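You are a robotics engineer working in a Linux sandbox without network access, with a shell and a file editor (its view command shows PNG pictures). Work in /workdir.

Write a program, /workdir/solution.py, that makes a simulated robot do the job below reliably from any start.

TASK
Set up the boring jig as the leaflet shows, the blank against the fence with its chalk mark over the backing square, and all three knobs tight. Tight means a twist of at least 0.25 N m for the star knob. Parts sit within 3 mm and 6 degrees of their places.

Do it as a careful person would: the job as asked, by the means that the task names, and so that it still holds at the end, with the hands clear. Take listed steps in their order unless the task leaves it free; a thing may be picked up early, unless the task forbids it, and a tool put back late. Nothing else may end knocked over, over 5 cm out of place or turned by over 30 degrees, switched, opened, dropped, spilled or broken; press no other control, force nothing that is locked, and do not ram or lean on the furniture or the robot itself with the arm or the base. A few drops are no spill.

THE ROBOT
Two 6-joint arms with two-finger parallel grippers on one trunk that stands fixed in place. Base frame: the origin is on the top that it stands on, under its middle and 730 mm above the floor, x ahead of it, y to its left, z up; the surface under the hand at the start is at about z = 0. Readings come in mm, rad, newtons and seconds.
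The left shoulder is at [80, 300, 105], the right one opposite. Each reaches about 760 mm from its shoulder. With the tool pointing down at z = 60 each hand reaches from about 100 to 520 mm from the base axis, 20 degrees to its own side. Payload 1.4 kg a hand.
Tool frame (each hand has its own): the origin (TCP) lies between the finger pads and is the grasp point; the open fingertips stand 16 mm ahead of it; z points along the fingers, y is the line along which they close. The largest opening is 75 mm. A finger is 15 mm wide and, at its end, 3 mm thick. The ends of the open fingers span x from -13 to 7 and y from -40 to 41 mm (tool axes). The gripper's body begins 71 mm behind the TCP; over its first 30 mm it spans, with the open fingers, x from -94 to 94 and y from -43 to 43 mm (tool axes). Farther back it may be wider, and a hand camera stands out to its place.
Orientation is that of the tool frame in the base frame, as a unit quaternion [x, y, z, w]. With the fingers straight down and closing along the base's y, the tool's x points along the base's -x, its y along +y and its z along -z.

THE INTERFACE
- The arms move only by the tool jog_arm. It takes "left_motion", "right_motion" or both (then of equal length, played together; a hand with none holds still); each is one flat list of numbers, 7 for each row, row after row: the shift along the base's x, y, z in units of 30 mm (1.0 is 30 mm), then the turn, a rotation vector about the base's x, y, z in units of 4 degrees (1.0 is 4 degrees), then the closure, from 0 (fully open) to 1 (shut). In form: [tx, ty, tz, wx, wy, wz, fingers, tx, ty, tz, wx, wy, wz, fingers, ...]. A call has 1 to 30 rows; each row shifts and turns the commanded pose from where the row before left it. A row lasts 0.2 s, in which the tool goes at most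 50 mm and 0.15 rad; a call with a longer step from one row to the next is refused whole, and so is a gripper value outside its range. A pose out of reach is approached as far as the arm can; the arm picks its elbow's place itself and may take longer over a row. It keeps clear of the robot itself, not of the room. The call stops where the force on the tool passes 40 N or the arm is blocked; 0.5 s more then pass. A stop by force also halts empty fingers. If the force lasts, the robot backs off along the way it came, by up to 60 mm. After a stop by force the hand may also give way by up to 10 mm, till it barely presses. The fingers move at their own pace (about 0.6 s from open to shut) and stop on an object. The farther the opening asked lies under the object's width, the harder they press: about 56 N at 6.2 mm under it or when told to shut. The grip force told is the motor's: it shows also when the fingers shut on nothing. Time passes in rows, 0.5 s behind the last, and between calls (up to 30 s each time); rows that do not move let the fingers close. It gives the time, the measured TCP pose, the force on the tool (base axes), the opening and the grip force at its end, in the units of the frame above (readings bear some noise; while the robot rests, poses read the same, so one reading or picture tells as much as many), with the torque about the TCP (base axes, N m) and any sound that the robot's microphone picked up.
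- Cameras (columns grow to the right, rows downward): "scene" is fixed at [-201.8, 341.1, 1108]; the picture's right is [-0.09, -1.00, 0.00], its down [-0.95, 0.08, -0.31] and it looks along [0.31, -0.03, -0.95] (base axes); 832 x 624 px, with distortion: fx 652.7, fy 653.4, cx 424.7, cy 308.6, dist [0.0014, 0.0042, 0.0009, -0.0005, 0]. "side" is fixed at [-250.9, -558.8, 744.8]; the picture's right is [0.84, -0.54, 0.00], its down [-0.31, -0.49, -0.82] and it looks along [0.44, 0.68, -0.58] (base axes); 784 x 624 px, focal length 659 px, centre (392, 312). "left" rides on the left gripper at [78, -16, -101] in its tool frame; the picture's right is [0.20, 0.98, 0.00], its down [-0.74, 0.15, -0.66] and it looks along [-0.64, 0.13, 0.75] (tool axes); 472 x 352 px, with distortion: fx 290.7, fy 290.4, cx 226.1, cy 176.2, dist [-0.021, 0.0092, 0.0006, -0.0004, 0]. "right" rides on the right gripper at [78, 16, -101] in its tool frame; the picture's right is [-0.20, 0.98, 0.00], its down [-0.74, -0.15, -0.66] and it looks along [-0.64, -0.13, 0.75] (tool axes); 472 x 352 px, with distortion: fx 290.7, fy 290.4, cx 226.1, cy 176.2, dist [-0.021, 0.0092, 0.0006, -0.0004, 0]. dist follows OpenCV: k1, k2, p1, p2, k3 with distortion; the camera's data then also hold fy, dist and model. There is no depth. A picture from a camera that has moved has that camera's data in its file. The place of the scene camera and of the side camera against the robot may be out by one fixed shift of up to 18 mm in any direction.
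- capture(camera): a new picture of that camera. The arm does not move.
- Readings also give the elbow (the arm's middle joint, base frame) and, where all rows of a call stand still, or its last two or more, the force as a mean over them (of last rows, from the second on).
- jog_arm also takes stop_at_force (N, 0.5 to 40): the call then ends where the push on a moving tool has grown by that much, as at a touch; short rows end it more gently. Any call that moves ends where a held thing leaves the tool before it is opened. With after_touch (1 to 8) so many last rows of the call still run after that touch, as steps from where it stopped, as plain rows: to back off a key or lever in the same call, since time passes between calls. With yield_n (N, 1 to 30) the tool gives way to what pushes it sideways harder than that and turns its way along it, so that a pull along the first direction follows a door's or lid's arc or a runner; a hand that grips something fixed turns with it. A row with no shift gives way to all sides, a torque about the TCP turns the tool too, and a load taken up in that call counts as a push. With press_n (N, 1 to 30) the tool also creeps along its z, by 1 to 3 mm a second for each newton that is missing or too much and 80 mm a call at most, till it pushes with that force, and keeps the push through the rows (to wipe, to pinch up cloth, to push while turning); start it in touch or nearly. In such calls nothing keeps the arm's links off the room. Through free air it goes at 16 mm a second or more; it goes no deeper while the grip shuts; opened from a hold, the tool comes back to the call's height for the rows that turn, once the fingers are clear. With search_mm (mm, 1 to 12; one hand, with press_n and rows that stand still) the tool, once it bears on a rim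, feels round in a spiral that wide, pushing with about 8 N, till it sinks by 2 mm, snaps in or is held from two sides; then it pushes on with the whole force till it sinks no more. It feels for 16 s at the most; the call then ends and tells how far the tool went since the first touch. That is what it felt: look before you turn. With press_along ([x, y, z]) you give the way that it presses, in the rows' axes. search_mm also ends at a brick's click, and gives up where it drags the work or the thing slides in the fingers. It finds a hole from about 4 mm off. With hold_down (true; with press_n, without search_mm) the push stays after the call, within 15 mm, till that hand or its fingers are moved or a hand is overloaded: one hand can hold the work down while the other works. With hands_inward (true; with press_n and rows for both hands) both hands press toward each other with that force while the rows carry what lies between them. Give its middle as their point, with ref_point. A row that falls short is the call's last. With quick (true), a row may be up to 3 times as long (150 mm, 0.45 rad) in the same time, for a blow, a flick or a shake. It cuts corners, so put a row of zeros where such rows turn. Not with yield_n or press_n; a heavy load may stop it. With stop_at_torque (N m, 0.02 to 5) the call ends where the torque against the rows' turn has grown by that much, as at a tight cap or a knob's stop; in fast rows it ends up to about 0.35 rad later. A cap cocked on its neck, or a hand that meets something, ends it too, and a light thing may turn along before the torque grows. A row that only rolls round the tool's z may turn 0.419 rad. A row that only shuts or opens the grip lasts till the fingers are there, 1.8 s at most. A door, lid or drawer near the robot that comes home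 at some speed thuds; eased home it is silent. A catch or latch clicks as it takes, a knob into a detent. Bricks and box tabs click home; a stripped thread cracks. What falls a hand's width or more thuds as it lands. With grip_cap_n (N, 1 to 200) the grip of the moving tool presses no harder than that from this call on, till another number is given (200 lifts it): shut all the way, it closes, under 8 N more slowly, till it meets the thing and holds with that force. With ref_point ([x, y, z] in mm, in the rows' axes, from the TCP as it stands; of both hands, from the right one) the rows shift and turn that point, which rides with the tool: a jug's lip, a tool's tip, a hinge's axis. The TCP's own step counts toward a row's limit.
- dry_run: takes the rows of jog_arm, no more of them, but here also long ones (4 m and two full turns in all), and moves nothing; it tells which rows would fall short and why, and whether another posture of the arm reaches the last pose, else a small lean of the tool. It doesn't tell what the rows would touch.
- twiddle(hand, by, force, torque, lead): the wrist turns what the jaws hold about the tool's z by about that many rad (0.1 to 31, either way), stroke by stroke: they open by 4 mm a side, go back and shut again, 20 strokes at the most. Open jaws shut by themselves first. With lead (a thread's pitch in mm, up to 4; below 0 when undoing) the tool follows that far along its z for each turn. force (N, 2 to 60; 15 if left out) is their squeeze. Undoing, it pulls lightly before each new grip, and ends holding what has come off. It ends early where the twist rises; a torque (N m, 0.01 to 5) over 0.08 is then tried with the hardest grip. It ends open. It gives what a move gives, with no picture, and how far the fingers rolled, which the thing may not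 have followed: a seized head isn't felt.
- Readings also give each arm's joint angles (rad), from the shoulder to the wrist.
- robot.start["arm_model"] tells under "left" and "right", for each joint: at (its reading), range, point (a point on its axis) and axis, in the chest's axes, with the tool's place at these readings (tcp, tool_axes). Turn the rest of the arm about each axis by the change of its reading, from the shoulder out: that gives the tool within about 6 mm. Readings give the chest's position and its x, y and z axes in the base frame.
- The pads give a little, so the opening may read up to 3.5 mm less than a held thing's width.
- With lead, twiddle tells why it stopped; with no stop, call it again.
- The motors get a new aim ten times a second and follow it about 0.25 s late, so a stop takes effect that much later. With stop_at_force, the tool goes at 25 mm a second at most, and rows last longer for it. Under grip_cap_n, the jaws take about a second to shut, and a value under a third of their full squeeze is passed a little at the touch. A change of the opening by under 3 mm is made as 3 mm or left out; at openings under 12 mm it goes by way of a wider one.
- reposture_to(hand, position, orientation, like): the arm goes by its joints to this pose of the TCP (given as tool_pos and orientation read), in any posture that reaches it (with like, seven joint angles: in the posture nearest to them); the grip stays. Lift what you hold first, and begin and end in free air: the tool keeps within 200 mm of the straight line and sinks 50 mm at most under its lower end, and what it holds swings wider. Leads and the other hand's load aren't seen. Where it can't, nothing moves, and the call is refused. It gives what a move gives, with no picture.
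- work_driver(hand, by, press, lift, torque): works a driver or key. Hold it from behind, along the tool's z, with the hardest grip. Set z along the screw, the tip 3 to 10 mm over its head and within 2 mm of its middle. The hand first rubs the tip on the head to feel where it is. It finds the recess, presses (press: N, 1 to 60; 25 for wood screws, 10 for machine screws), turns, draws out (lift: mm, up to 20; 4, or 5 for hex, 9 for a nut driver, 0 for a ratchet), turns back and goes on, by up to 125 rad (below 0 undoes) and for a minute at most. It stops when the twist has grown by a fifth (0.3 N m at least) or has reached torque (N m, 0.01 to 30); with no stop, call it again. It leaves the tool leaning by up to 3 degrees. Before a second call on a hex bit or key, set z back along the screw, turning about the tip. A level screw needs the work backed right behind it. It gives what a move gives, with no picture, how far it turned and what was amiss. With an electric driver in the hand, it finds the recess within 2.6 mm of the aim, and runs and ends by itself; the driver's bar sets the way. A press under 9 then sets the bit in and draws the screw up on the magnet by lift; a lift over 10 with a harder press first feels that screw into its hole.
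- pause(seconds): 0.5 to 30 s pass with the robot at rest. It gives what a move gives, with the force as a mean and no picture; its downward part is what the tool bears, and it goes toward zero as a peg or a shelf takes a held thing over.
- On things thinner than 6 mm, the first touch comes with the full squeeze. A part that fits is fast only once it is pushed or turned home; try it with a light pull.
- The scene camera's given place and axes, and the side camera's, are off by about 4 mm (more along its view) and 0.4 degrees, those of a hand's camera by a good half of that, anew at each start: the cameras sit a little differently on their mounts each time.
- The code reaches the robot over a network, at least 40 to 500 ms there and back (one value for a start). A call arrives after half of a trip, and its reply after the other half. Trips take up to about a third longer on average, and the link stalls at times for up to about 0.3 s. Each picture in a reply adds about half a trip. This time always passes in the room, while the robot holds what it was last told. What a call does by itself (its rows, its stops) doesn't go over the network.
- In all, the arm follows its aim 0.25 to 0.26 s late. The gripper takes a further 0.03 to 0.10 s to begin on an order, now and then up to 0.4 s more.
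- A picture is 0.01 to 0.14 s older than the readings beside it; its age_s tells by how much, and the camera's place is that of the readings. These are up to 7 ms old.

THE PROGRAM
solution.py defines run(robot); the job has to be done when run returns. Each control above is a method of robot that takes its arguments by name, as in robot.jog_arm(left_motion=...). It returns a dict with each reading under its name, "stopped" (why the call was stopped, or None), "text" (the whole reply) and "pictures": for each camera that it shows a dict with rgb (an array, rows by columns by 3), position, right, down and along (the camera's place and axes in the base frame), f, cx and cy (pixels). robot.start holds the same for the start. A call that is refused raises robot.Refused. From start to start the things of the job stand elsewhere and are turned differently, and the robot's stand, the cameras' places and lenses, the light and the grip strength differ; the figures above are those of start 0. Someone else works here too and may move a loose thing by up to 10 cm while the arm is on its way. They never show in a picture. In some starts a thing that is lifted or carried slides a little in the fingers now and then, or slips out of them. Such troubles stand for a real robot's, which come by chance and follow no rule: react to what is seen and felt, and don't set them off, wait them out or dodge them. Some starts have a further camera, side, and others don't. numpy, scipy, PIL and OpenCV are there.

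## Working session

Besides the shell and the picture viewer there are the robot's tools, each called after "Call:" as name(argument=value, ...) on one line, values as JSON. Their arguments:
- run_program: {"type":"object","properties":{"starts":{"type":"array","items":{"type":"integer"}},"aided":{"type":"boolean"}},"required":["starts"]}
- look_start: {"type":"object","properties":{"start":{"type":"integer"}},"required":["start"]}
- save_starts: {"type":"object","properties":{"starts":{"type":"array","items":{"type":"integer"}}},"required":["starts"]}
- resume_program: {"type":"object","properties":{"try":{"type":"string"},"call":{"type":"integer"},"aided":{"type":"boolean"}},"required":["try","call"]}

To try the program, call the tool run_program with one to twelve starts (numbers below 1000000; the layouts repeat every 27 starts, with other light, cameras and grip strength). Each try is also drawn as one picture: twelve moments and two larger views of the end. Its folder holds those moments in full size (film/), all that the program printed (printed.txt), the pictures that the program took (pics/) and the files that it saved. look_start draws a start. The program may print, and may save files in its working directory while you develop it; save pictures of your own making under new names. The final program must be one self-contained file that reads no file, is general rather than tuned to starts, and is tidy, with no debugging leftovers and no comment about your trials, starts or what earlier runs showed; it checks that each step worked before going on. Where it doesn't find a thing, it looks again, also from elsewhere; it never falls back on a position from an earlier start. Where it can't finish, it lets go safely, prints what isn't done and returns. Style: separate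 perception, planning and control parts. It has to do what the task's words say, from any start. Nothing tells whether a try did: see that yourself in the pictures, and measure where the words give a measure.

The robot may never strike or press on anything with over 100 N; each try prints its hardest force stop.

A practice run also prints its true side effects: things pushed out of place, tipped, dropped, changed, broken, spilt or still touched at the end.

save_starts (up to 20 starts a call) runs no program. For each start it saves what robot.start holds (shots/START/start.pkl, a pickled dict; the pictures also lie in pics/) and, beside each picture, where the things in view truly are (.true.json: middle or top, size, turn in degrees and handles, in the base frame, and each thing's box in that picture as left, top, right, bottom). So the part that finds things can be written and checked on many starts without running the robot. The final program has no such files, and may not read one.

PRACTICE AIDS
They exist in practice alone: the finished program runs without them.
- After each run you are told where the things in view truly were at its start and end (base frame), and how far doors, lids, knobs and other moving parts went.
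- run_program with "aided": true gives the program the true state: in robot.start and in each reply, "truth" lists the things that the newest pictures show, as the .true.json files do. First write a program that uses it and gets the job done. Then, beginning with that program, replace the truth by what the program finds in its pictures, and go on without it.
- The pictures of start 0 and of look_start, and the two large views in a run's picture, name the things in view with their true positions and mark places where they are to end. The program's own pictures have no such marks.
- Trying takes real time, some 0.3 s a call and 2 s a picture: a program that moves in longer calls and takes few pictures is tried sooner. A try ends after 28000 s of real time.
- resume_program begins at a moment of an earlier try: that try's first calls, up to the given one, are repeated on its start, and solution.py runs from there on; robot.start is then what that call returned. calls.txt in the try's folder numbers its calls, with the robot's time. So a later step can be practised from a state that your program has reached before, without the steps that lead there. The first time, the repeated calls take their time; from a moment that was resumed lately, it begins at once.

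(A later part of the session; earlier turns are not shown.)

```bash
cd /workdir && cat src/6_calibration.py src/7_eyes.py
```

```text
# ======================================================================================
# Perception: where the hand truly is
# ======================================================================================

FINGER_CORNERS = np.array([(5.8, 0.15, 16.45), (6.65, 2.65, 16.4), (6.85, 7.45, -11.25), (7, 23.75, -50.7),
                           (-5.6, -0.1, 15.35), (-45.3, 1.6, -31)])


def finger_outline(opening, origin):
    """The edges of the open fingers that their camera sees, as a shape about the given point of the tool."""
    marks = []
    for side in (1, -1):
        corners = FINGER_CORNERS * (1, side, 1) + (0, side * opening / 2, 0) - origin
        for a, b, start, end in ((1, 2, .12, .88), (2, 3, .12, .88), (0, 1, .2, .8), (4, 5, .06, .8), (0, 4, .25, .8)):
            edge = corners[b] - corners[a]
            marks.append(line_edges(corners[a] + start * edge, corners[a] + end * edge, 1))
    return Shape([], marks)


def camera_mount(shots):
    """The camera's true pose in the tool frame, from where the open fingers show in its pictures."""
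    mount = shots[0].mount
    fingers = finger_outline(np.mean([shot.opening for shot in shots]), mount[:3, 3])
    views = [View(shot.picture, mount) for shot in shots]
    origin = pose(at=mount[:3, 3])
    fits = [fit_shape(views, fingers, shifted(origin, mount[:3, :2] @ start), belief((.25,) * 3, (2.5,) * 3),
                      reaches=(8, 6, 4, 3, 2.5, 2.5), expected=origin)
            for start in ((0, 0), (3, 0), (-3, 0), (0, 3), (0, -3))]
    best = max(fits, key=lambda fit: fit.support)
    log('mount', best.support, show(inverse(origin) @ best.T))  #DEV
    return origin @ inverse(best.T) @ mount


@dataclass
class Shot:
    """A hand camera's picture with the arm's state at that time."""
    picture: dict
    joints: np.ndarray
    opening: float
    mount: np.ndarray


class ArmModel:
    """Maps joint readings to the true poses of the links, the tool and its camera.

    Its errors are: joint offsets, sag of four joints under the hand's weight, the tool's turn and shift
    on the wrist, and the shift of the whole arm.
    """
    SPREAD = np.r_[np.full(6, 2.5 * DEG), np.full(4, 0.004), np.full(3, 0.4 * DEG), np.full(3, 3.), np.full(3, 5.)]
    USUAL = np.r_[np.zeros(8), 0.006, 0.006, np.zeros(9)]
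    SWING_PLAY = 0.13 * DEG

    def __init__(self, sign):
        self.sign = sign
        self.errors = self.USUAL.copy()
        self.mount = None
        self.calibrated = False

    def bend(self, q, errors):
        """What the true joint angles exceed the readings by."""
        frames = link_frames(q, self.sign)
        weight = apply(frames[5], (10, 0, 80))
        axes = [frames[1][:3, 1], frames[2][:3, 1], frames[3][:3, 1], -self.sign * frames[4][:3, 0]]
        levers = [axis @ np.cross(weight - frame[:3, 3], -UP) for axis, frame in zip(axes, frames[1:5])]
        return errors[:6] + np.r_[0, errors[6:10] * (np.array(levers) - (300, 230, 0, 0)) / 100, 0]

    def frames(self, q, errors=None):
        errors = self.errors if errors is None else errors
        frames = [shifted(frame, errors[16:]) for frame in link_frames(q + self.bend(q, errors), self.sign)]
        return frames[:6] + [frames[6] @ pose(turn(errors[10:13]), errors[13:16])]

    def tool(self, q):
        return self.frames(q)[6]

    def joints_for(self, T):
        """The readings at which the tool truly is at T, or None if the arm cannot get there."""
        flange = shifted(T @ inverse(pose(turn(self.errors[10:13]), self.errors[13:16])), -self.errors[16:])
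        q = solve_joints(flange, self.sign)
        if joint_room(q) < -0.05:
            return None
        q = q - self.bend(q - self.errors[:6], self.errors)
        return q if joint_room(q) > 0.012 else None

    def calibrate(self, sightings, base, freedom):
        """Fits the errors to (joints, camera pose used, fit of the base) and gives the base's pose.

        The base lies level at its known height; freedom tells how well its x, y and yaw are known.
        """
        noise = np.diag(np.r_[np.full(3, 0.13 * DEG), np.full(3, 0.35)] ** 2)
        weights = [np.linalg.cholesky(np.linalg.inv(np.linalg.inv(fit.information + 1e-6 * np.eye(6)) + noise)).T
                   for _, _, fit in sightings]

        def base_at(x):
            return nudged(base, np.r_[0, 0, x[2], x[0], x[1], 0])

        def misfit(x):
            terms = [(x[3:] - self.USUAL) / self.SPREAD, x[:3] / freedom]
            for (q, used, fit), weight in zip(sightings, weights):
                camera = self.frames(q, x[3:])[6] @ self.mount
                terms.append(weight @ difference(used @ inverse(camera) @ base_at(x[:3]), fit.T))
            return np.concatenate(terms)

        scale = np.r_[freedom, self.SPREAD]
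        start = least_squares(misfit, np.r_[np.zeros(3), self.errors], x_scale=scale, max_nfev=6).x
        result = least_squares(misfit, start, x_scale=scale, loss="soft_l1", f_scale=2, max_nfev=10)
        self.errors = result.x[3:]
        log('calibrate', len(sightings), result.cost, np.degrees(self.errors[:6]), self.errors[6:10] * 1000, np.degrees(self.errors[10:13]), self.errors[13:])  #DEV
        return base_at(result.x[:3])
# ======================================================================================
# Perception: keeping the world up to date
# ======================================================================================

STOCK = {BOARD: 1, FENCE: 1, BLANK: 1, HOLDER: 1, BAR: 1, SQUARE: 1, HEEL: 1, KNOB: 3, PIN: 2, WASHER: 2}
FACING_ROBOT = (-110 * DEG, -70 * DEG)


def yaw_of(T):
    return np.arctan2(T[1, 0], T[0, 0])


def levelled(T, z):
    return pose(rot_z(yaw_of(T)), (*T[:2, 3], z))


def resting(kind, leeway=30):
    """The prior of a thing at rest; a small thing's size in a picture tells its height too poorly to count."""
    return belief((.15, .15, leeway), (leeway, leeway, 0.15 if kind is WASHER else 1.5 if kind.shape.radius > 45 else 0.6))


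def detect(view, kind, centre, radius, count, others=(), floor=0., rest=0, yaws=None, prior=None):
    """Sightings of a kind in one of its rests within a radius of a place, the best first."""
    found = []
    rest, prior = kind.rests[rest], resting(kind) if prior is None else prior
    for score, T in best_matches(view, kind, resting_poses(kind, rest, centre, floor, yaws), radius, count, others):
        if score > 0.25:
            near = (yaw_of(T) - 0.12, yaw_of(T) + 0.12) if kind.shape.radius > 40 and kind is not BLANK else yaws
            poses = resting_poses(kind, rest, T[:3, 3], floor, near)
            starts = [best_matches(view, kind, poses, 4 * search_cell(kind) + 6, 1, others, by_colour)[0][1]
                      for by_colour in (1., 0.15)]  # a shadow can pass for a part of the thing by its colour
            starts = starts if np.abs(starts[0] - starts[1]).max() > 1e-6 else starts[:1]
            found.append(max((confirm(view, kind, T, prior, others) for T in starts), key=lambda seen: seen.merit))
    return sorted(found, key=lambda sighting: -sighting.merit)


class Eyes:
    """Takes pictures and keeps the world in step with them."""

    def __init__(self, robot, arms, world):
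        self.robot, self.arms, self.world = robot, arms, world
        self.fixed_cameras = [name for name in ("scene", "side") if name in robot.start["pictures"]]
        self.corrections = {}
        self.bench_colours = {}

    def picture(self, camera):
        return self.robot.capture(camera=camera)["pictures"][camera]

    def balance(self, camera, view):
        big = [solid for thing in self.world.things if thing.kind.shape.radius > 45 for solid in thing.solids()[:1]]
        colour = bench_colour(view, big + self.world.walls)
        if colour is not None:
            self.bench_colours[camera] = colour
        view.bench_colour = self.bench_colours.get(camera, log_colour(view.tone).mean((0, 1)))

    def hide_arm(self, view, arm):
        frames, margin = arm.model.frames(arm.joints), 4 if arm.model.calibrated else 12
        view.hide_balls(arm_balls(frames, arm.sign), margin)
        view.hide_solids([solid.moved(frames[6]) for solid in finger_solids(arm.opening) + [PALM]], margin + 4)

    def fixed_view(self, camera, picture=None):
        picture = picture or self.picture(camera)
        view = View(picture, self.corrections.get(camera, np.eye(4)) @ camera_pose(picture))
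        for arm in self.arms:
            self.hide_arm(view, arm)
        view.hide_solids(STAND, 8)
        self.balance(camera, view)
        return view

    def shot(self, arm):
        picture = self.picture(arm.side)
        return Shot(picture, arm.joints, arm.opening, inverse(arm.read_pose) @ camera_pose(picture))

    def hand_view(self, arm, shot=None):
        shot = shot or self.shot(arm)
        tool = arm.model.tool(shot.joints)
        view = View(shot.picture, tool @ arm.model.mount)
        view.hide_solids([solid.moved(tool) for solid in finger_solids(shot.opening) + [PALM]], 0.7)
        view.hide_solids(STAND, 0)
        self.balance(arm.side, view)
        return view

    def register(self, camera, view, seen):
        """Corrects a fixed camera's pose so that the base seen in it falls on the known base."""
        correction = self.world.base.T @ inverse(seen)
        self.corrections[camera] = correction @ self.corrections.get(camera, np.eye(4))
        view.T = correction @ view.T

    def base_in(self, view, near=None, radius=45):
        """The base as a fixed camera sees it, or None."""
        centre, radius = ((280, 150), (180, 600)) if near is None else (near[:3, 3], radius)
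        found = detect(view, BASE, centre, radius, 5 if np.max(radius) > 50 else 1, self.world.fitted(), BASE_FEET,
                       yaws=FACING_ROBOT, prior=belief((.05, .05, 30), (30, 30, 10)))
        return found[0].T if found and found[0].merit > 0.6 and found[0].support > 0.45 else None

    def find_leaflet(self, views):
        base, others = self.world.base.T, self.world.base.solids()[:1]
        found = [sighting for view in views
                 for sighting in detect(view, LEAFLET, base[:3, 3] + (310, 0, 0), (80, 170), 4, others, LEAFLET_FOOT,
                                        1, FACING_ROBOT, belief((.05, .05, 30), (30, 30, 1)))]
        best = max(found, key=lambda sighting: sighting.support * min(1, 0.5 + sighting.share), default=None)
        if best:
            log('leaflet', best.support, best.share, show(best.T))  #DEV
            self.world.things = [thing for thing in self.world.things if thing.kind is not LEAFLET]
            self.world.things.append(Thing(LEAFLET, best.T))

    def note(self, kind, sighting):
        """Enters a sighting as a new loose thing, or as news of one that was known there."""
        inner = np.ptp(kind.shape.corners[:, :2], axis=0).min()
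        same = [thing for thing in self.world.things if thing.kind is kind and distance(thing.T, sighting.T) < 0.9 * inner]
        if any(thing.seat is not None or thing.merit > sighting.merit for thing in same):
            return
        thing = same[0] if same else Thing(kind, sighting.T)
        thing.T, thing.merit = sighting.T, sighting.merit
        self.world.things += [] if same else [thing]
        for spare in sorted(self.world.loose(kind), key=lambda thing: -thing.merit)[self.wanted(kind):]:
            self.world.forget(spare)
        self.world.forget_within(thing)

    def wanted(self, kind):
        return STOCK[kind] - sum(thing.kind is kind and thing.seat is not None for thing in self.world.things)

    def missing(self):
        return [kind for kind in STOCK if len(self.world.loose(kind)) < self.wanted(kind)]

    def search_on(self, view, kind, floor, at, radius, count, rest=0, prior=None, sought=None):
        """Sightings of a kind on the top at one height; what is known for sure is not taken for it."""
        world = self.world
        ground = BASE if floor > COLLAR_TOP else BOARD if floor > 0 else None
        sure = [thing for thing in world.things if thing is not sought and (
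            thing.seat is not None or (thing.kind not in (ground, HOLDER) and thing.merit > 0.8
                                       and thing.kind.shape.radius > kind.shape.radius))]
        others = [solid for thing in sure for solid in thing.solids() if thing.seat is None or solid.high[2] > floor + 2.5]
        if ground is BASE:
            view = view.without(world.jig())
        return [sighting for sighting in detect(view, kind, at, radius, count, others, floor, rest, prior=prior)
                if kind is BOARD or -3 < floor - world.floors(sighting.T[:3, 3], 5)[0] < 12
                or floor == 0 and len(world.floors(sighting.T[:3, 3], -5)) == 1]

    def scan(self, view, kinds, centre=None, radius=(310, 480), thorough=False):
        """Looks all over a picture for things of some kinds; if thorough, in every rest and on every top."""
        world = self.world
        centre = world.base.T[:3, 3] + (0, 30, 0) if centre is None else centre
        for kind in kinds:
            boards = [board.T[:3, 3] for board in world.loose(BOARD)]
            places = [(0., centre, radius)] if thorough or kind is not WASHER else []
            places += [(COLLAR_TOP, at, 85) for at in boards if kind is WASHER]
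            places += [(BOARD_TOP, at, 85) for at in boards if kind is KNOB or (thorough and kind.shape.radius < 70)]
            places += [(BASE_HEIGHT, world.base.T[:3, 3], (90, 150))] if thorough and kind not in (BOARD, HOLDER) else []
            for rest, place in itertools.product(range(len(kind.rests) if thorough else 1), places):
                for sighting in self.search_on(view, kind, *place, STOCK[kind] + 2, rest):
                    if sighting.merit > (0.6 if thorough else 0.45):
                        self.note(kind, sighting)

    def blockers(self, thing):
        """The solids that may hide a thing's edges; the base hides what is sunk into it."""
        solids = [solid for other in self.world.things if other is not thing and other.kind is not BASE
                  and (other.kind is not WASHER or thing.kind is not FENCE) for solid in other.solids()]
        if thing.seat is not None and thing.kind in (SQUARE, PIN, HEEL):
            solids.append(self.world.base.solids()[0].moved(pose(at=-UP * 0.5)))
        return solids

    def jig_support(self, view, fit, hidden_by):
        """How well a picture bears out a fit of the base; small details count as much as its long edges."""
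        world, move = self.world, fit.T @ inverse(self.world.base.T)
        parts = [(fit, 80)]
        for thing in world.jig():
            others = [solid.moved(move) for solid in self.blockers(thing)] + hidden_by
            shape, play = (BASE_DETAILS, 0.1) if thing is world.base else (thing.kind.shape, 0.3)
            if thing.kind not in (KNOB, WASHER):
                parts.append((fit_shape([view], shape, move @ thing.T, belief((.02,) * 3, (play,) * 3), others, (2, 2)),
                              120 if thing is world.base else 30))
        weights = [min(part.count, most) for part, most in parts]
        return np.dot([part.support for part, _ in parts], weights) / max(sum(weights), 120)

    def track_base(self, view, hidden_by=()):
        """Fits the base in a hand camera's picture; it stays where it was unless a place nearby is clearly better."""
        world, hidden_by = self.world, list(hidden_by)
        level = levelled(world.base.T, BASE_HEIGHT)

        def fitted_from(start):
            others = [solid.moved(start @ inverse(level)) for solid in world.fitted()]
            others += world.solids(*world.jig()) + hidden_by
            fit = fit_shape([view], BASE.shape, start, belief((.4, .4, 2), (4, 4, 1.2)), others, (7, 5, 3, 2, 2),
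                            levelled(start, BASE_HEIGHT))
            return self.jig_support(view, fit, hidden_by), fit

        support, fit = fitted_from(level)
        log('  base', support, fit.support, fit.count, np.r_[(fit.T - world.base.T)[:3, 3], np.degrees(turn_of(fit.T[:3, :3] @ rot_z(np.pi / 2)))])  #DEV
        for spread in (6, 13, 3):
            if spread == 3 or support < 0.55:
                starts = [shifted(levelled(fit.T, BASE_HEIGHT), (*shift, 0)) for shift in circle(spread, sides=8)]
                other = max(map(fitted_from, starts), key=lambda option: option[0])
                if other[0] > support + 0.05:
                    support, fit = other
                    log('  or base', support, fit.support, fit.count, np.r_[(fit.T - world.base.T)[:3, 3], np.degrees(turn_of(fit.T[:3, :3] @ rot_z(np.pi / 2)))])  #DEV
        self.last = support  #DEV
        found = support > (0.33 if distance(fit.T, world.base.T) < 2.5 else 0.46)
        if found:
            world.set_base(fit.T)
        return found

    def first_base_fit(self, view, rough):
        """Fits the base in the picture of a hand whose pose is still in doubt."""
        base, others = self.world.base.T, self.world.fitted()
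        prior = belief((4, 4, 10), (40, 40, 20))
        doubts = [(0, 0, 0)]
        if rough:
            doubts = itertools.product((0, -4 * DEG, 4 * DEG), (0, -4 * DEG, 4 * DEG), (0, -14, 14))
        fits, camera = [], view.T
        for roll, pitch, height in doubts:
            view.T = nudged(camera, np.array([roll, pitch, 0, 0, 0, height]))
            poses = resting_poses(BASE, BASE.rests[0], base[:3, 3], BASE_FEET, (yaw_of(base) - 0.1, yaw_of(base) + 0.1))
            T = best_matches(view, BASE, poses, 60 if rough else 24)[0][1]
            moved = [solid.moved(T @ inverse(base)) for solid in others]
            fit = fit_shape([view], BASE.shape, T, prior, moved, (12, 9, 6, 4, 3, 2, 2))
            fits.append((view.T, fit))
            if fit.support > 0.62 and fit.count > 200:
                break
        return max(fits, key=lambda pair: pair[1].support * min(1, pair[1].count / 200))

    def calibrate(self, arm, shots):
        """Fits an arm's model to its pictures of the base; tells whether enough of them showed it."""
        world = self.world
        first = not any(other.model.calibrated for other in self.arms)
        start = levelled(world.base.T, BASE_HEIGHT)
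        freedom = np.array([8, 8, 0.5 * DEG]) if first else np.array([0.3, 0.3, 0.05 * DEG])
        arm.model.mount = camera_mount(shots)
        sightings = {}
        for again in (False, True):
            for i, shot in enumerate(shots):
                if i not in sightings:
                    used, fit = self.first_base_fit(self.hand_view(arm, shot), len(sightings) < 2 and not again)
                    log('  calibration view', i, fit.support, fit.count, show(fit.T))  #DEV
                    if fit.support > 0.5 and fit.count > 100:
                        sightings[i] = (shot.joints, used, fit)
                        world.set_base(arm.model.calibrate(list(sightings.values()), start, freedom))
        keep('calibration_' + arm.side, [(q, used, fit.T, fit.information) for q, used, fit in sightings.values()], arm.model.mount, world.base.T)  #DEV
        correction = world.base.T @ inverse(start)
        for thing in world.things:
            if thing is not world.base and thing.seat is None:
                thing.T = correction @ thing.T
        self.corrections = {camera: correction @ T for camera, T in self.corrections.items()}
        arm.model.calibrated = len(sightings) >= 4
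        return arm.model.calibrated

    def examine(self, view, thing, radius):
        """The best sighting of a loose thing near where it is thought to be, in any of its rests, or None."""
        kind, at = thing.kind, thing.T[:3, 3]
        floors = self.world.floors(at, radius)
        if kind is WASHER and BOARD_TOP in floors:
            floors = [COLLAR_TOP] + floors
        prior = belief((12, 12, 30), (30, 30, 2)) if kind is KNOB else resting(kind)
        alike = [thing.T, thing.T @ pose(rot_z(np.pi))] if kind is BLANK else [thing.T]
        found = [confirm(view, kind, T, prior, self.world.fitted()) for T in alike]
        for rest in range(len(kind.rests)):
            for floor in floors:
                found += self.search_on(view, kind, floor, at, radius, 1 if radius < 40 else 2, rest, prior, thing)
            found.sort(key=lambda sighting: -sighting.merit - 0.1 * (abs(sighting.T[2, 3] - at[2]) < 4))
            if found and found[0].merit > 0.85 and found[0].support > 0.6:
                break
        log('  examine', kind.name, np.array([(s.merit, s.support, s.contrast) for s in found[:2]]).ravel(), np.r_[difference(nearest_alike(kind, found[0].T, thing.T), thing.T)[3:], np.degrees(difference(nearest_alike(kind, found[0].T, thing.T), thing.T)[:3])] if found else '')  #DEV
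        best = found[0]
        if kind is BLANK:  # only its mark tells its ends apart
            best = max((confirm(view, kind, best.T @ pose(rot_z(yaw)), prior, self.world.fitted()) for yaw in (0, np.pi)),
                       key=lambda sighting: sighting.support)
        return best if best.merit > 0.4 and best.support > (0.3 if best.contrast > 0.5 else 0.42) else None

    def study(self, view, thing):
        """Updates a loose thing and its neighbours from a close view; tells whether the thing showed."""
        sighting = self.examine(view, thing, 18) or self.examine(view, thing, 110)
        snap(view, 'study', [(thing.kind.shape, sighting.T if sighting else thing.T)])  #DEV
        if sighting is None:
            return False
        thing.T = tidied(thing.kind, sighting.T)
        for other in self.world.things:
            if (other is not thing and other.seat is None and other.kind in STOCK
                    and min(solid.gap(apply(thing.T, thing.kind.points)).min() for solid in other.solids()) < 45):
                sighting = self.examine(view, other, 14)
                if sighting and sighting.share > 0.3 and sighting.support > 0.56:
                    other.T = tidied(other.kind, sighting.T)
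        return True

    def in_hand(self, view, arm):
        """Fits the held thing: close to where it was in the fingers, unless the picture shows that it has slid."""
        tool, shape = arm.tool, arm.load.kind.shape
        expected, axes = tool @ arm.held, tool[:3, :3]
        view = view.without(self.world.jig(), [solid.moved(expected) for solid in shape.solids])
        fit = fit_shape([view], shape, expected, belief((.3, .5, .3), (.5, .3, .4), axes), reaches=(4, 3, 2, 2))
        log('  in hand', fit.support, fit.count, axes.T @ difference(fit.T, expected)[3:], np.degrees(axes.T @ difference(fit.T, expected)[:3]))  #DEV
        if fit.support > 0.58 and distance(fit.T, expected) < 1:
            return fit

        def worth(option):
            return option.support * min(1, option.count / max(fit.count, 1))

        starts = [tool @ nudged(arm.held, np.array([0, tilt * DEG, 0, dx, 0, dz]))
                  for dx, dz, tilt in itertools.product((0, -4, 4), (0, -3, 3, 7), (0, -7, 7, -16, 16))]
        slid = max((fit_shape([view], shape, start, belief((.4, 5, .4), (2, .3, 2), axes), reaches=(6, 4, 2.5, 2, 2))
                    for start in starts), key=lambda option: worth(option) - 0.3 * np.linalg.norm(difference(option.T, expected)[:3]))
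        log('  or slid', slid.support, slid.count, axes.T @ difference(slid.T, expected)[3:], np.degrees(axes.T @ difference(slid.T, expected)[:3]))  #DEV
        return slid if worth(slid) > fit.support + 0.13 else fit

    def seen_at(self, view, part):
        """A fit of a part at or near its seat, with no support if it is not there; None if the view cannot tell."""
        shape, others = part.kind.shape, self.blockers(part)
        seated = fit_shape([view], shape, part.T, belief((.3, .3, 2), (1, 1, .4)), others)
        contrast, share = colour_contrast(view, part.kind, seated.T, others)
        starts = [nudged(part.T, np.r_[0, 0, 0, shift]) for shift in ((0, 0, 0), (0, 0, 6), *raised(circle(5, sides=6), 2))]
        free = max((fit_shape([view], shape, T, belief((4, 4, 10), (5, 5, 3)), others) for T in starts),
                   key=lambda fit: fit.support * min(1, fit.count / max(seated.count, 1)))
        free.T = nearest_alike(part.kind, free.T, part.T)
        log('  seen', part.kind.name, seated.support, seated.count, contrast, share, difference(seated.T, part.T)[3:], 'free', free.support, difference(free.T, part.T)[3:], np.degrees(difference(free.T, part.T)[:3]))  #DEV
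        if seated.count < 30:
            return None
        if free.support > max(seated.support + 0.2, 0.5):
            return free
        return Fit(nearest_alike(part.kind, seated.T, part.T), seated.support if seated.support > 0.25 else 0.)
```

```bash
cd /workdir && cat src/8_planning.py | head -300
```

```text
# ======================================================================================
# Planning
# ======================================================================================

def offset(x=0., y=0., z=0., yaw=0.):
    """A nudge by so many mm and degrees."""
    return np.array([0, 0, yaw * DEG, x, y, z])


@dataclass(eq=False)
class Step:
    """One part to fit.

    seat: its pose in the base's frame. touch: how far above the seat it can first touch.
    stops: the offsets from the seat to which it may be lowered, the best first.
    onward: offsets from that stop through which it is then led before it is let go.
    leeway: how far above its stop it may stay.
    ground: what the fingers must clear there.
    """
    kind: Kind
    seat: np.ndarray
    touch: float
    where: str = ""
    stops: tuple = (offset(),)
    onward: tuple = ()
    leeway: float = 2.
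    ground: list = field(default_factory=lambda: BASE.shape.solids)

    @property
    def name(self):
        return f"{self.where} {self.kind.name}".strip()


THREAD_LENGTH, THREAD_PITCH = 5.4, 1.25
LOOK_RISE = 13  # how far above its first touch a held part is looked at
RELEASE = 6  # how much wider than a part the fingers open to let it go
PUSH_GAP, PUSH_RISE = 5, 45  # how far behind a thing the fingers come down to push it, and from how high
KNOB_OPENING = 56  # at which the fingers can go round a knob


def leaflet_steps():
    """The parts in the leaflet's order.

    The blank comes down askew, clear of the pins, and is swung in between them to a finger's width from the fence.
    """
    def pair(kind, places, z, touch, **details):
        return [Step(kind, pose(at=(*place, z)), touch, where, **details) for place, where in zip(places, ("left", "right"))]

    thread = dict(stops=(offset(z=THREAD_LENGTH),), onward=(offset(yaw=-45), offset(yaw=-90)))
    return [Step(SQUARE, pose(at=(*POCKET, -6)), 12, ground=FINGER_NOTCHES + BASE.shape.solids[1:]),
            Step(FENCE, pose(at=(0, FENCE_STUDS[0][1], 15)), 40),
            *pair(WASHER, FENCE_STUDS, 31.5, 10, stops=(offset(z=3),), leeway=4),
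            *pair(KNOB, FENCE_STUDS, 45, 7, **thread),
            *pair(PIN, INNER_HOLES, 4, 14, stops=(offset(), offset(z=7)), leeway=3),
            Step(HEEL, pose(at=(*HEEL_POCKET, 9)), 4),
            Step(BLANK, pose(at=(5, 10.4, 11)), 22, stops=(offset(-0.5, -21.3, 1.5, 12),), leeway=3,
                 onward=(offset(3.5, 1.9, 0, -1), offset(1.9, 5.4, 0, -6), offset(0.5, 9.3, 0, -12),
                         offset(0.5, 9.3, -2.5, -12))),
            Step(BAR, pose(rot_z(np.pi / 2), (*CLAMP_STUD, 29)), 21),
            Step(KNOB, pose(at=(*CLAMP_STUD, 48)), 7, "clamp", **thread)]


def alike_poses(kind, T):
    """The poses in which a thing looks as it does at T."""
    count = kind.folds or 24
    flips = [np.eye(3)] if kind in (KNOB, PIN, BLANK) else [np.eye(3), rot_x(np.pi)]
    return [T @ pose(rot_z(2 * np.pi * k / count) @ flip) for flip in flips for k in range(count)]


def nearest_alike(kind, T, other):
    """Of the poses that look like T, the one that is turned the least against another."""
    T = max(alike_poses(kind, T), key=lambda option: np.trace(option[:3, :3].T @ other[:3, :3]))
    return T if kind.folds else pose(aligning(other[:3, 2], T[:3, 2]) @ other[:3, :3], T[:3, 3])


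def tidied(kind, T):
    """The same placement, named so that the thing's z points up and a round thing's y lies level."""
    if kind not in (KNOB, PIN, BLANK) and T[2, 2] < -0.5:
        T = T @ pose(rot_x(np.pi))
    if not kind.folds:
        T = T @ pose(rot_z(np.arctan2(T[2, 1], T[2, 0]) if abs(T[2, 2]) < 0.95 else -yaw_of(T)))
    return T


@dataclass(eq=False)
class Grasp:
    """The tool's pose in a thing's frame, the width it closes on and how much it is disliked."""
    T: np.ndarray
    width: float
    pitch: float
    cost: float


def make_grasps(widths, tips, pitches=(0, 12, -12, 24, -24, 35, -35, 45, -43), liked=0, shifts=(0,)):
    """Grasps from above: widths by yaw, the fingertips' heights in the thing, and leans toward the camera."""
    corners = np.array([(7, 0, 16.4), (-5.6, 0, 16.4)])
    grasps = []
    for (yaw, width), (rank, tip), pitch, shift in itertools.product(widths.items(), enumerate(tips), pitches, shifts):
        R = rot_z(yaw * DEG) @ TOOL_DOWN @ rot_y(-pitch * DEG)
        height = tip - ((corners - PINCH) @ R[2]).min()
        at = rot_z(yaw * DEG) @ (shift, 0, height) - R @ PINCH
        grasps.append(Grasp(pose(R, at), width, pitch, abs(pitch - liked) / 20 + rank + ((shift - shifts[0]) / 16) ** 2))
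    return grasps


def side_grasps(widths, height):
    """Grasps from the side and from below, at a height on the axis of a thing that may have fallen over."""
    turns = [(rot_z(yaw * DEG) @ TOOL_DOWN @ rot_y(-pitch * DEG), width, pitch)
             for yaw, width in widths.items() for pitch in range(60, 301, 15)]
    return [Grasp(pose(R, UP * height - R @ PINCH), width, pitch, 2.5) for R, width, pitch in turns]


def face_grasps(width):
    """Grasps of a knob that stands on edge, by its top and the end of its hub."""
    turns = [rot_z(spin * DEG) @ rot_x(np.pi / 2) @ rot_z(flip) for spin in range(0, 360, 15) for flip in (0, np.pi)]
    return [Grasp(pose(R, R @ (0, 0, -15)), width, 90, 3.5) for R in turns]


def all_round(width, step=15):
    return dict.fromkeys(range(0, 360, step), width)


PINCH = np.array([-1, 0, 10.])  # the point between the pads that a grasp brings to the thing's middle
KNOB_WIDTHS = {yaw: 38 if yaw % 60 == 0 else 42 for yaw in range(0, 360, 30)}
GRASPS = {
    SQUARE: make_grasps(all_round(50, 90), (-3,), shifts=(-2, 15, -15)),
    FENCE: make_grasps(all_round(40, 180), (-8,), (0, 8, 16, 24, -12, 35, -24), liked=16, shifts=(8, 25, -15, 50, -40)),
    WASHER: make_grasps(all_round(24), (-5, -2.5)),
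    KNOB: make_grasps(KNOB_WIDTHS, (0.5, 4)) + side_grasps(KNOB_WIDTHS, 5) + face_grasps(24),
    PIN: make_grasps(all_round(20), (0, 4)) + side_grasps(all_round(20), 7),
    HEEL: make_grasps({0: 24, 90: 36, 180: 24, 270: 36}, (-4,)),
    BLANK: make_grasps(all_round(46, 180), (-4,), shifts=(0, -15, 15, -45, 45)),
    BAR: make_grasps(all_round(28, 180), (-4,), shifts=(0, -15, 15, -35, 35)),
}


@dataclass
class Plan:
    """How one arm takes a thing to its stop, a pose in the base's frame at or near the step's seat."""
    arm: object
    grasp: Grasp
    opening: float
    step: Step
    stop: np.ndarray
    cost: float
    origin: np.ndarray

    @property
    def depth(self):
        """How far the thing sinks from its first touch to the stop."""
        return self.step.touch - self.stop[2, 3] + self.step.seat[2, 3]


@dataclass
class Push:
    """A push with shut fingers: the tool's pose just behind the thing, and how the thing is to shift."""
    arm: object
    start: np.ndarray
    shift: np.ndarray


def from_above(tool, steepest=56):
    """Whether the tool leans by less than so many degrees and closes about level."""
    return tool[2, 2] < -np.cos(steepest * DEG) and abs(tool[2, 1]) < 0.35


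def pick_rise(thing, tool):
    """How far above its grasp the hand waits and looks."""
    top = apply(thing.T, thing.kind.shape.corners)[:, 2].max()
    return max(top + 14 - apply(tool, (0, 0, 16.4))[2], 26)


def ball_gap(a, b):
    return (np.linalg.norm(a[:, None, :3] - b[:, :3], axis=2) - a[:, 3:] - b[:, 3]).min()


class Planner:
    """Chooses grasps, viewpoints and free paths."""

    def __init__(self, arms, world):
        self.arms, self.world = arms, world
        self.random = np.random.default_rng(0)
        self.shunned = []  # tool poses at which something went wrong

    def obstacles(self, *left_out):
        return self.world.solids(*left_out) + self.world.walls + STAND

    def clearance(self, arm, q, opening, solids, load=None, floor=0., other_arm=True):
        """The room left round an arm at the given joints; load is a set of points in the tool frame."""
        frames = arm.model.frames(q)
        spheres = arm_balls(frames, arm.sign)
        upper = len(LINK_BALLS[arm.sign][1])
        hand = [finger_points(opening)] + ([] if load is None else [load])
        hand = np.vstack([np.c_[points, np.zeros(len(points))] for points in hand]
                         + [np.c_[PALM_POINTS, np.full(len(PALM_POINTS), 5)]])
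        hand[:, :3] = apply(frames[6], hand[:, :3])
        body = np.vstack([hand, spheres[upper:] + (0, 0, 0, 4)])
        points, radii = body[:, :3], body[:, 3]
        room = min((points[:, 2] - radii).min() - floor, 40)
        low, high = (points - radii[:, None]).min(0), (points + radii[:, None]).max(0)
        for solid in solids:
            if max((solid.low - high).max(), (low - solid.high).max()) < room:
                room = min(room, (solid.gap(points) - radii).min())
        ends = np.vstack([hand[::7], spheres[-len(LINK_BALLS[arm.sign][6]):]])
        room = min(room, ball_gap(ends, spheres[:upper]))
        return min(room, self.apart(arm, q) - 10) if other_arm else room

    def apart(self, arm, q):
        """The gap between an arm at the given joints and the other arm."""
        other = self.other(arm)
        return ball_gap(self.arm_spheres(arm, q), self.arm_spheres(other, other.joints))

    def other(self, arm):
        return self.arms[1 - self.arms.index(arm)]

    def nearest_arm(self, thing):
        return min(self.arms, key=lambda arm: distance(arm.tool, thing.T) + (0 if arm.model.calibrated else 1000))

    @staticmethod
    def arm_spheres(arm, q):
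        frames = arm.model.frames(q)
        hand = np.vstack([balls((-45, 0, -80), (-25, 0, -60), 80), balls((0, 0, -10), (0, 0, -10), 50)])
        return np.vstack([arm_balls(frames, arm.sign), np.c_[apply(frames[6], hand[:, :3]), hand[:, 3]]])

    # ---- paths

    def lifted(self, arm, q, height, load):
        """Joints that bring the lowest point of the hand and its load up to a height, leaning out if need be."""
        tool = arm.model.tool(q)
        points = np.vstack([finger_points(FULL_OPENING)[::5]] + ([] if load is None else [load]))
        if apply(tool, points)[:, 2].min() >= height:
            return q
        across = np.cross(unit(np.r_[tool[:2, 3] - shoulder(arm.sign)[:2], 0]), UP)
        for lean, back in ((0, 0), (6, 0), (12, 0), (20, 0), (20, 30), (30, 60)):
            T = nudged(tool, np.r_[across * lean * DEG, back * np.cross(across, UP)])
            result = arm.model.joints_for(shifted(T, UP * (height - apply(T, points)[:, 2].min())))
            if result is not None:
                return result
        return None

    def route(self, arm, goal, opening, load=None, left_out=(), other_arm=True):
        """Joint waypoints of a free path from where the arm is to the goal, as low as may be, or None."""
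        solids = self.obstacles(*left_out) + GUARDED
        margin = 12 if arm.model.calibrated else 30

        def room(q):
            return self.clearance(arm, q, opening, solids, load, other_arm=other_arm)

        def free(path):
            for a, b in zip(path, path[1:]):
                count = int(np.abs((b - a) * (500, 450, 330, 240, 170, 130)).sum() / 18) + 1
                need = min(margin, room(a) - 1.5, room(b) - 1.5)
                if any(room(a + (b - a) * k / count) < need for k in range(1, count)):
                    return False
            return all(room(q) > min(margin, room(path[0]), room(path[-1])) - 1.5 for q in path[1:-1])

        start = arm.joints
        if distance(arm.tool, arm.model.tool(goal)) < 50 and free([start, goal]):
            return [goal]
        ends = []
        for height in (50, 72, 100, 125, 160)[0 if arm.model.calibrated else 2:]:
            a, b = self.lifted(arm, start, height, load), self.lifted(arm, goal, height, load)
            if a is not None and b is not None and free([start, a]) and free([b, goal]):
                ends.append((a, b))
                if free([a, b]):
                    return [a, b, goal]
        for attempt in range(120 if ends else 0):
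            a, b = ends[-1 - attempt % min(len(ends), 2)]
            via = np.array([0, 0.05, 1.35, 1.45, np.pi / 2, 0]) + self.random.normal(size=6) * min(attempt / 60, 0.4)
            shares = self.random.random(2) if attempt else (0.5, 0.5)
            via[[0, 5]] += (a + (b - a) * shares[0])[0], (a + (b - a) * shares[1])[5]
            via = np.clip(via, JOINT_LOW + 0.05, JOINT_HIGH - 0.05)
            first, last = np.r_[a[0], via[1:]], np.r_[b[0], via[1:]]
            for path in ([a, via, b], [a, first, last, b]):
                if min(room(q) for q in path[1:-1]) > margin and free(path):
                    return path + [goal]
        return None

    def parking(self, arm):
        """Joint poses in which an arm is drawn in and out of the way, the best first."""
        poses = [np.array([-swing * DEG, lift, elbow, 1.5, np.pi / 2, 0])
                 for swing in (50, 30, 10, -15, -40) for lift, elbow in ((-0.15, 1.6), (-0.5, 1.9))]
        solids = self.obstacles()
        return [q for q in poses if self.clearance(arm, q, FULL_OPENING, solids, arm.load_points, other_arm=False) > 35]

    def headroom(self, arm):
        """How far the hand has to rise before its fingers can open fully."""
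        solids, openings = self.obstacles(), np.linspace(arm.opening, FULL_OPENING, 4)
        for rise in range(0, 72, 8):
            q = arm.model.joints_for(shifted(arm.tool, UP * rise))
            if q is None:
                return max(rise - 8, 0)
            if all(self.clearance(arm, q, opening, solids, other_arm=False) > 5 for opening in openings):
                break
        return rise

    # ---- viewpoints

    def viewpoints(self, arm, point, ranges=(200, 250, 160), leans=(0, 18, -18, 35, -35), margin=15, left_out=()):
        """(cost, joints) from which the hand's camera has a point in plain view above the fingers."""
```

```bash
cd /workdir && sed -n '301,600p' src/8_planning.py
```

```text
        mount = arm.model.mount
        sight = mount[:3, :3] @ unit(np.array([0, -0.3, 1]))
        solids = self.obstacles() + GUARDED
        blockers = [solid for solid in self.world.solids(*left_out) + STAND if solid.gap(point) > 0]
        out = unit(np.r_[point[:2] - shoulder(arm.sign)[:2], 0])
        options = []
        for yaw, lean, length in itertools.product(np.arange(0, 360, 30) * DEG, leans, ranges):
            R = turn(np.cross(out, UP) * lean * DEG) @ rot_z(yaw) @ TOOL_DOWN
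            T = pose(R, point - R @ (mount[:3, 3] + length * sight))
            q = arm.model.joints_for(T)
            if q is not None and joint_room(q) > 0.03 and T[2, 3] > 55:
                slant = angle_between(R @ sight, -UP)
                options.append((abs(slant - 25 * DEG) * 2 + abs(length - ranges[0]) / 60 + abs(q[5]) * 0.25
                                + 0.15 * np.abs(q - arm.joints).sum(), q))
        for cost, q in sorted(options, key=lambda option: option[0]):
            eye = apply(arm.model.tool(q), mount[:3, 3])
            if (not any(solid.hides(eye, point[None], 1)[0] for solid in blockers)
                    and self.clearance(arm, q, FULL_OPENING, solids, other_arm=False) > margin):
                yield cost, q

    def calibration_poses(self, arm, count=9):
        """Joint poses that show the base and differ from each other as much as they can."""
        base = self.world.base
        options = [option for spot in ((-70, 0), (0, -10), (70, 0))
                   for option in self.viewpoints(arm, apply(base.T, (*spot, 0)), (220, 280), (0, 15, -15, 30, 45), 36,
                                                 self.world.things) if option[0] < 3.4 and option[1][1] > -0.7]
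        if not options:
            return []
        poses = np.array([q for _, q in sorted(options, key=lambda option: option[0])])
        scaled, chosen = poses * (2, 1.5, 1.5, 1.2, 2.5, 0.7), [0]
        while len(chosen) < min(count, len(poses)):
            chosen.append(np.linalg.norm(scaled[:, None] - scaled[chosen], axis=2).min(1).argmax())
        order = chosen[:1]
        while len(order) < len(chosen):
            order.append(min(set(chosen) - set(order), key=lambda i: np.abs(poses[i] - poses[order[-1]]).sum()))
        return list(poses[order])

    # ---- grasps

    def stance(self, arm, tool, rise):
        """The joints at a pose and above it, and a cost for being near their limits; None if out of reach."""
        low = arm.model.joints_for(tool)
        high = None if low is None else arm.model.joints_for(shifted(tool, UP * rise))
        if high is None:
            return None
        room = min(joint_room(low), joint_room(high))
        return None if room < 0.03 else (low, high, 4 * max(0.2 - room, 0) + 1.5 * max(0.7 - low[2], 0))

    def dislike(self, tool):
        """The cost of a tool pose for leaning and for being like one at which something went wrong."""
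        return 2 * (1 + tool[2, 2]) + 2 * sum(distance(tool, T) < 20 and np.trace(tool[:3, :3].T @ T[:3, :3]) > 2.75
                                              for T in self.shunned)

    def turning_range(self, arm, tool, centre):
        """The widest span of turns about the upright through a point that the tool can make, as (from, to)."""
        solids = self.obstacles() + GUARDED

        def possible(angle):
            stance = self.stance(arm, swung(tool, centre, angle), 8)
            return stance is not None and self.clearance(arm, stance[0], KNOB_OPENING, solids, other_arm=False) > 3

        def limit(sign):
            return [0., *itertools.takewhile(possible, sign * np.arange(24) * 10 * DEG)][-1]

        return limit(-1), limit(1)

    def wrench(self, knob):
        """(arm, grasp, span of turns): the way to grip a knob on its stud that gives the longest strokes, or None."""
        options = []
        for arm, grasp in itertools.product(self.arms, GRASPS[KNOB]):
            tool = knob.T @ grasp.T
            stance = self.stance(arm, tool, 26) if grasp.width < 40 and grasp.cost < 1 else None
            if stance:
                cost = 3 * grasp.cost + self.dislike(tool) + (0 if arm.model.calibrated else 2)
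                options.append((cost + stance[2] + 0.2 * abs(arm.sign * stance[0][5] + 1.6), cost, arm, grasp))
        best = (np.inf, None)
        for _, cost, arm, grasp in sorted(options, key=lambda option: option[0]):
            if cost < best[0] - 0.5:
                low, high = self.turning_range(arm, knob.T @ grasp.T, knob.T[:3, 3])
                cost += 4 - (high - low + 0.02) // (60 * DEG)
                best = (cost, (arm, grasp, (low, high))) if high - low > 65 * DEG and cost < best[0] else best
        return best[1]

    def placing(self, arm, goal, step):
        """The joints at a goal and the cost of putting a thing there; None if that cannot be done."""
        upright = from_above(goal, 15 if step.kind is KNOB and step.touch else 56)
        stance = upright and self.stance(arm, goal, step.touch + LOOK_RISE)
        if not stance:
            return None
        overhang = max(self.world.base.solids()[0].gap(np.r_[apply(goal, (-60, 0, 20))[:2], 20]) + 20, 0)
        return stance[0], stance[2] + overhang / 50 + self.dislike(goal) + (0 if arm.model.calibrated else 3)

    def put_room(self, arm, grasp, step, stop, solids):
        """The room round the hand on its way down to a stop and onward from there; negative if out of reach."""
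        stances = [self.stance(arm, self.world.base.T @ nudged(stop, nudge) @ grasp.T, step.touch + LOOK_RISE)
                   for nudge in (offset(), *step.onward)]
        if not all(stances):
            return -1.
        return min(self.clearance(arm, q, grasp.width + RELEASE, solids, other_arm=False)
                   for stance in stances for q in stance[:2])

    def transfer(self, thing, steps, suits=lambda plan: True):
        """The best plan to take a thing to a stop of one of the steps with a single grasp, or None."""
        if not steps:
            return None
        base, kind = self.world.base, thing.kind
        near = self.obstacles()
        far = self.obstacles(thing, base) + [solid.moved(base.T) for solid in steps[0].ground]
        stops = [(step, nudged(seat, nudge), min(rank, 1)) for step in steps for seat in alike_poses(kind, step.seat)
                 for rank, nudge in enumerate(step.stops)]
        targets = base.T @ np.array([stop for _, stop, _ in stops])
        options, placings = [], {}
        for arm, grasp in itertools.product(self.arms, GRASPS[kind]):
            tool = thing.T @ grasp.T
            pick = from_above(tool) and self.stance(arm, tool, pick_rise(thing, tool))
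            if not pick:
                continue
            cost, goals = grasp.cost + pick[2] + self.dislike(tool), targets @ grasp.T
            for i in np.flatnonzero((goals[:, 2, 2] < -0.5) & (np.abs(goals[:, 2, 1]) < 0.4)):
                (step, stop, rank), goal = stops[i], goals[i]
                key = (arm.sign, (np.round(goal[:3], 2) + 0).tobytes())
                if key not in placings:
                    placings[key] = self.placing(arm, goal, step)
                if placings[key]:
                    q, awkward = placings[key]
                    options.append((cost + awkward + rank + 0.1 * abs(pick[0][5] - q[5]), arm, grasp, pick, key, step, stop))
        best, rooms, allowed = None, {}, {}
        for cost, arm, grasp, pick, key, step, stop in sorted(options, key=lambda option: option[0]):
            if best and cost > best.cost - 0.2:
                break
            if (arm, grasp) not in rooms:
                rooms[arm, grasp] = self.pick_room(arm, grasp, pick, near)
            room, opening = rooms[arm, grasp]
            if room < 0.8:
                continue
            if key not in rooms:
                rooms[key] = self.put_room(arm, grasp, step, stop, far)
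            plan = Plan(arm, grasp, opening, step, stop, cost + max(6 - room, 0) / 2 + max(4 - rooms[key], 0) / 2, thing.T)
            if rooms[key] >= 0.8 and (best is None or plan.cost < best.cost) and suits(plan):
                if (arm, grasp) not in allowed:
                    allowed[arm, grasp] = self.guard_allows(arm, pick, opening)
                best = plan if allowed[arm, grasp] else best
        return best

    def way_back(self, plan):
        """A plan that lays the held thing down again: a small one on the base, else where it came from."""
        arm, base, thing = plan.arm, self.world.base.T, plan.arm.load
        origin = inverse(base) @ plan.origin
        options = [(np.inf, Step(thing.kind, origin, 0, leeway=5), origin)]
        for step in self.stopovers(thing) if thing.kind.shape.radius < 40 else ():
            for stop in alike_poses(thing.kind, step.seat):
                placing = self.placing(arm, base @ stop @ plan.grasp.T, step)
                if placing:
                    options.append((placing[1] + 0.3 * np.abs(placing[0] - arm.joints).sum(), step, stop))
        for cost, step, stop in sorted(options, key=lambda option: option[0]):
            if cost == np.inf or self.put_room(arm, plan.grasp, step, stop, self.obstacles()) > 0.8:
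                return replace(plan, step=step, stop=stop)

    def next_move(self, thing, step):
        """The plan that seats a thing, or else one that lays it where a better grasp can follow; None if neither."""
        direct = self.transfer(thing, [step])
        if direct and direct.cost < 7:
            return direct
        onward, start = {}, thing.T

        def leads_on(plan):
            if plan.step not in onward:
                thing.T = self.world.base.T @ plan.step.seat
                onward[plan.step] = self.transfer(thing, [step])
                if not onward[plan.step] and plan.step.seat[2, 2] < 0.99:
                    onward[plan.step] = self.transfer(thing, self.stopovers(thing))
                thing.T = start
            return onward[plan.step] is not None and (not direct or onward[plan.step].cost < direct.cost - 2)

        for R, height in thing.kind.rests:
            if R[2, 2] > start[2, 2] - 0.2:  # it never ends less upright than it is
                plan = self.transfer(thing, self.stopovers(thing, R, height), leads_on)
                if plan or direct:
                    return plan or direct
        return None

    def pick_room(self, arm, grasp, stance, solids):
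        """The room round the fingers at a grasp, with the opening that leaves the most."""
        return max((min(self.clearance(arm, q, opening, solids, floor=-3, other_arm=False) for q in stance[:2]), opening)
                   for opening in (grasp.width + 15, grasp.width + 9))

    def guard_allows(self, arm, stance, opening):
        """Whether the robot's own guard lets the hand come down to a stance."""
        low, high = stance[:2]
        room = self.clearance(arm, low, opening, GUARDED + MAST, floor=-100, other_arm=False)
        return room > 20 or (room > -12 and arm.may_reach(high, low, opening))

    def stopovers(self, thing, R=np.eye(3), height=None):
        """Steps that put a thing down on the free front of the base between two grasps, upright or in another rest."""
        kind, base, upright = thing.kind, self.world.base, R[2, 2] > 0.99
        others = [solid for solid in self.world.solids(thing, base) + base.solids()[1:] if solid.high[2] > BASE_HEIGHT + 3]
        yaws = range(0, 360 // (kind.folds or 360) if upright else 360, 30)
        seats = [pose(rot_z(yaw * DEG) @ R, (*spot, height or kind.rests[0][1])) for spot in ((-85, -48), (103, -48))
                 for yaw in yaws]
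        stops = [offset()]
        if kind is KNOB and upright and thing.T[2, 2] < 0.8:  # set down a little aslant, a knob rights itself
            stops += [np.r_[20 * DEG * way, 0, 0, 0, 2.7] for way in circle(1, sides=12)]
        return [Step(kind, seat, 0, stops=stops, leeway=5) for seat in seats
                if all(solid.gap(apply(base.T @ seat, kind.points)).min() > 6 for solid in others)]

    # ---- pushes

    def push(self, thing, shift, leans=(0,), asides=(0,)):
        """How shut fingers can push a thing by a level shift, or None."""
        toward, points = unit(shift), apply(thing.T, thing.kind.points)
        across, fingers = np.cross(UP, toward), finger_points(0)
        floor, top = points[:, 2].min(), points[:, 2].max()
        own, solids = thing.solids(), self.obstacles(thing)
        options = []
        for arm, yaw, lean, aside in itertools.product(self.arms, np.arange(0, 360, 15) * DEG, leans, asides):
            out = unit(np.r_[thing.T[:2, 3] - shoulder(arm.sign)[:2], 0])
            R = turn(np.cross(out, UP) * lean * DEG) @ rot_z(np.arctan2(toward[1], toward[0]) + yaw) @ TOOL_DOWN
            tips = fingers @ R.T
            lift = floor + min(7.5, 0.35 * (top - floor)) - tips[:, 2].min()
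            tips = tips[tips[:, 2] + lift < top]
            lead = tips[tips @ toward > (tips @ toward).max() - 0.5].mean(0)
            middle = np.r_[(thing.T[:3, 3] + aside * across - lead)[:2], lift]
            back = next(back for back in itertools.count(1.)
                        if min(solid.gap(tips + middle - back * toward).min() for solid in own) > 0)
            start = pose(R, middle - (back + PUSH_GAP) * toward)
            stances = [self.stance(arm, shifted(start, way), PUSH_RISE) for way in (0, shift + 12 * toward)]
            if all(stances) and (yaw - np.pi + 0.1) ** 2 > 0.5:  # the fingers' backs slope, so they would ride up
                cost = (stances[0][2] + abs(aside) / 10 + abs(lean) / 20 + abs(np.cos(yaw)) + self.dislike(start)
                        + (0 if arm.model.calibrated else 3))
                options.append((cost, Push(arm, start, shift), stances))
        best = (np.inf, None)
        for cost, push, stances in sorted(options, key=lambda option: option[0]):
            if cost < best[0]:
                room = min(self.clearance(push.arm, q, 0, solids, floor=-10, other_arm=False)
                           for stance in stances for q in stance[:2])
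                cost += max(7 - room, 0)
                if room > 3 and cost < best[0] and self.guard_allows(push.arm, stances[0], 0):
                    best = (cost, push)
        return best[1]

    def haul(self, thing):
        """A push that brings a thing which no grasp reaches out into the open, or None."""
        points = apply(thing.T, thing.kind.points)
        level = points[:, 2].min() + 2
        others = [solid for solid in self.world.solids(thing) if solid.high[2] > level + 2]
        tall = STAND + self.world.walls + [solid for solid in others if solid.high[2] > 120]

        def gap(solids, shift):
            return min(solid.gap(points + shift).min() for solid in solids)

        def ease_at(shift):
            reach = min(np.linalg.norm((thing.T[:3, 3] + shift - shoulder(arm.sign))[:2]) for arm in self.arms)
            return min(gap(tall, shift), 110) + min(gap(others, shift), 25) - max(reach - 400, 0) + min(reach - 200, 0)

        options = []
        for heading, length in itertools.product(range(0, 360, 30), (40, 70)):
            shift = rot_z(yaw_of(thing.T) + heading * DEG) @ (length, 0, 0)
            ends = thing.T[:3, 3] + shift + np.array([(0, 0, 0), *raised(circle(15, sides=4), 0)])
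            stays_up = all(abs(self.world.floors(end)[0] - self.world.floors(thing.T[:3, 3])[0]) < 1 for end in ends)
            need = min(gap(others + tall, 0), 10) - 1
            if stays_up and ends[0, 0] > 0 and all(gap(others + tall, shift * k / 5) > need for k in range(1, 6)):
                options.append((ease_at(shift) - ease_at(np.zeros(3)) - (8 if heading % 90 else 0), shift))
        for gain, shift in sorted(options, key=lambda option: -option[0]):
            push = self.push(thing, shift, (0, 15, -15, 30)) if gain > 8 else None
            if push:
                return push
        return None
```

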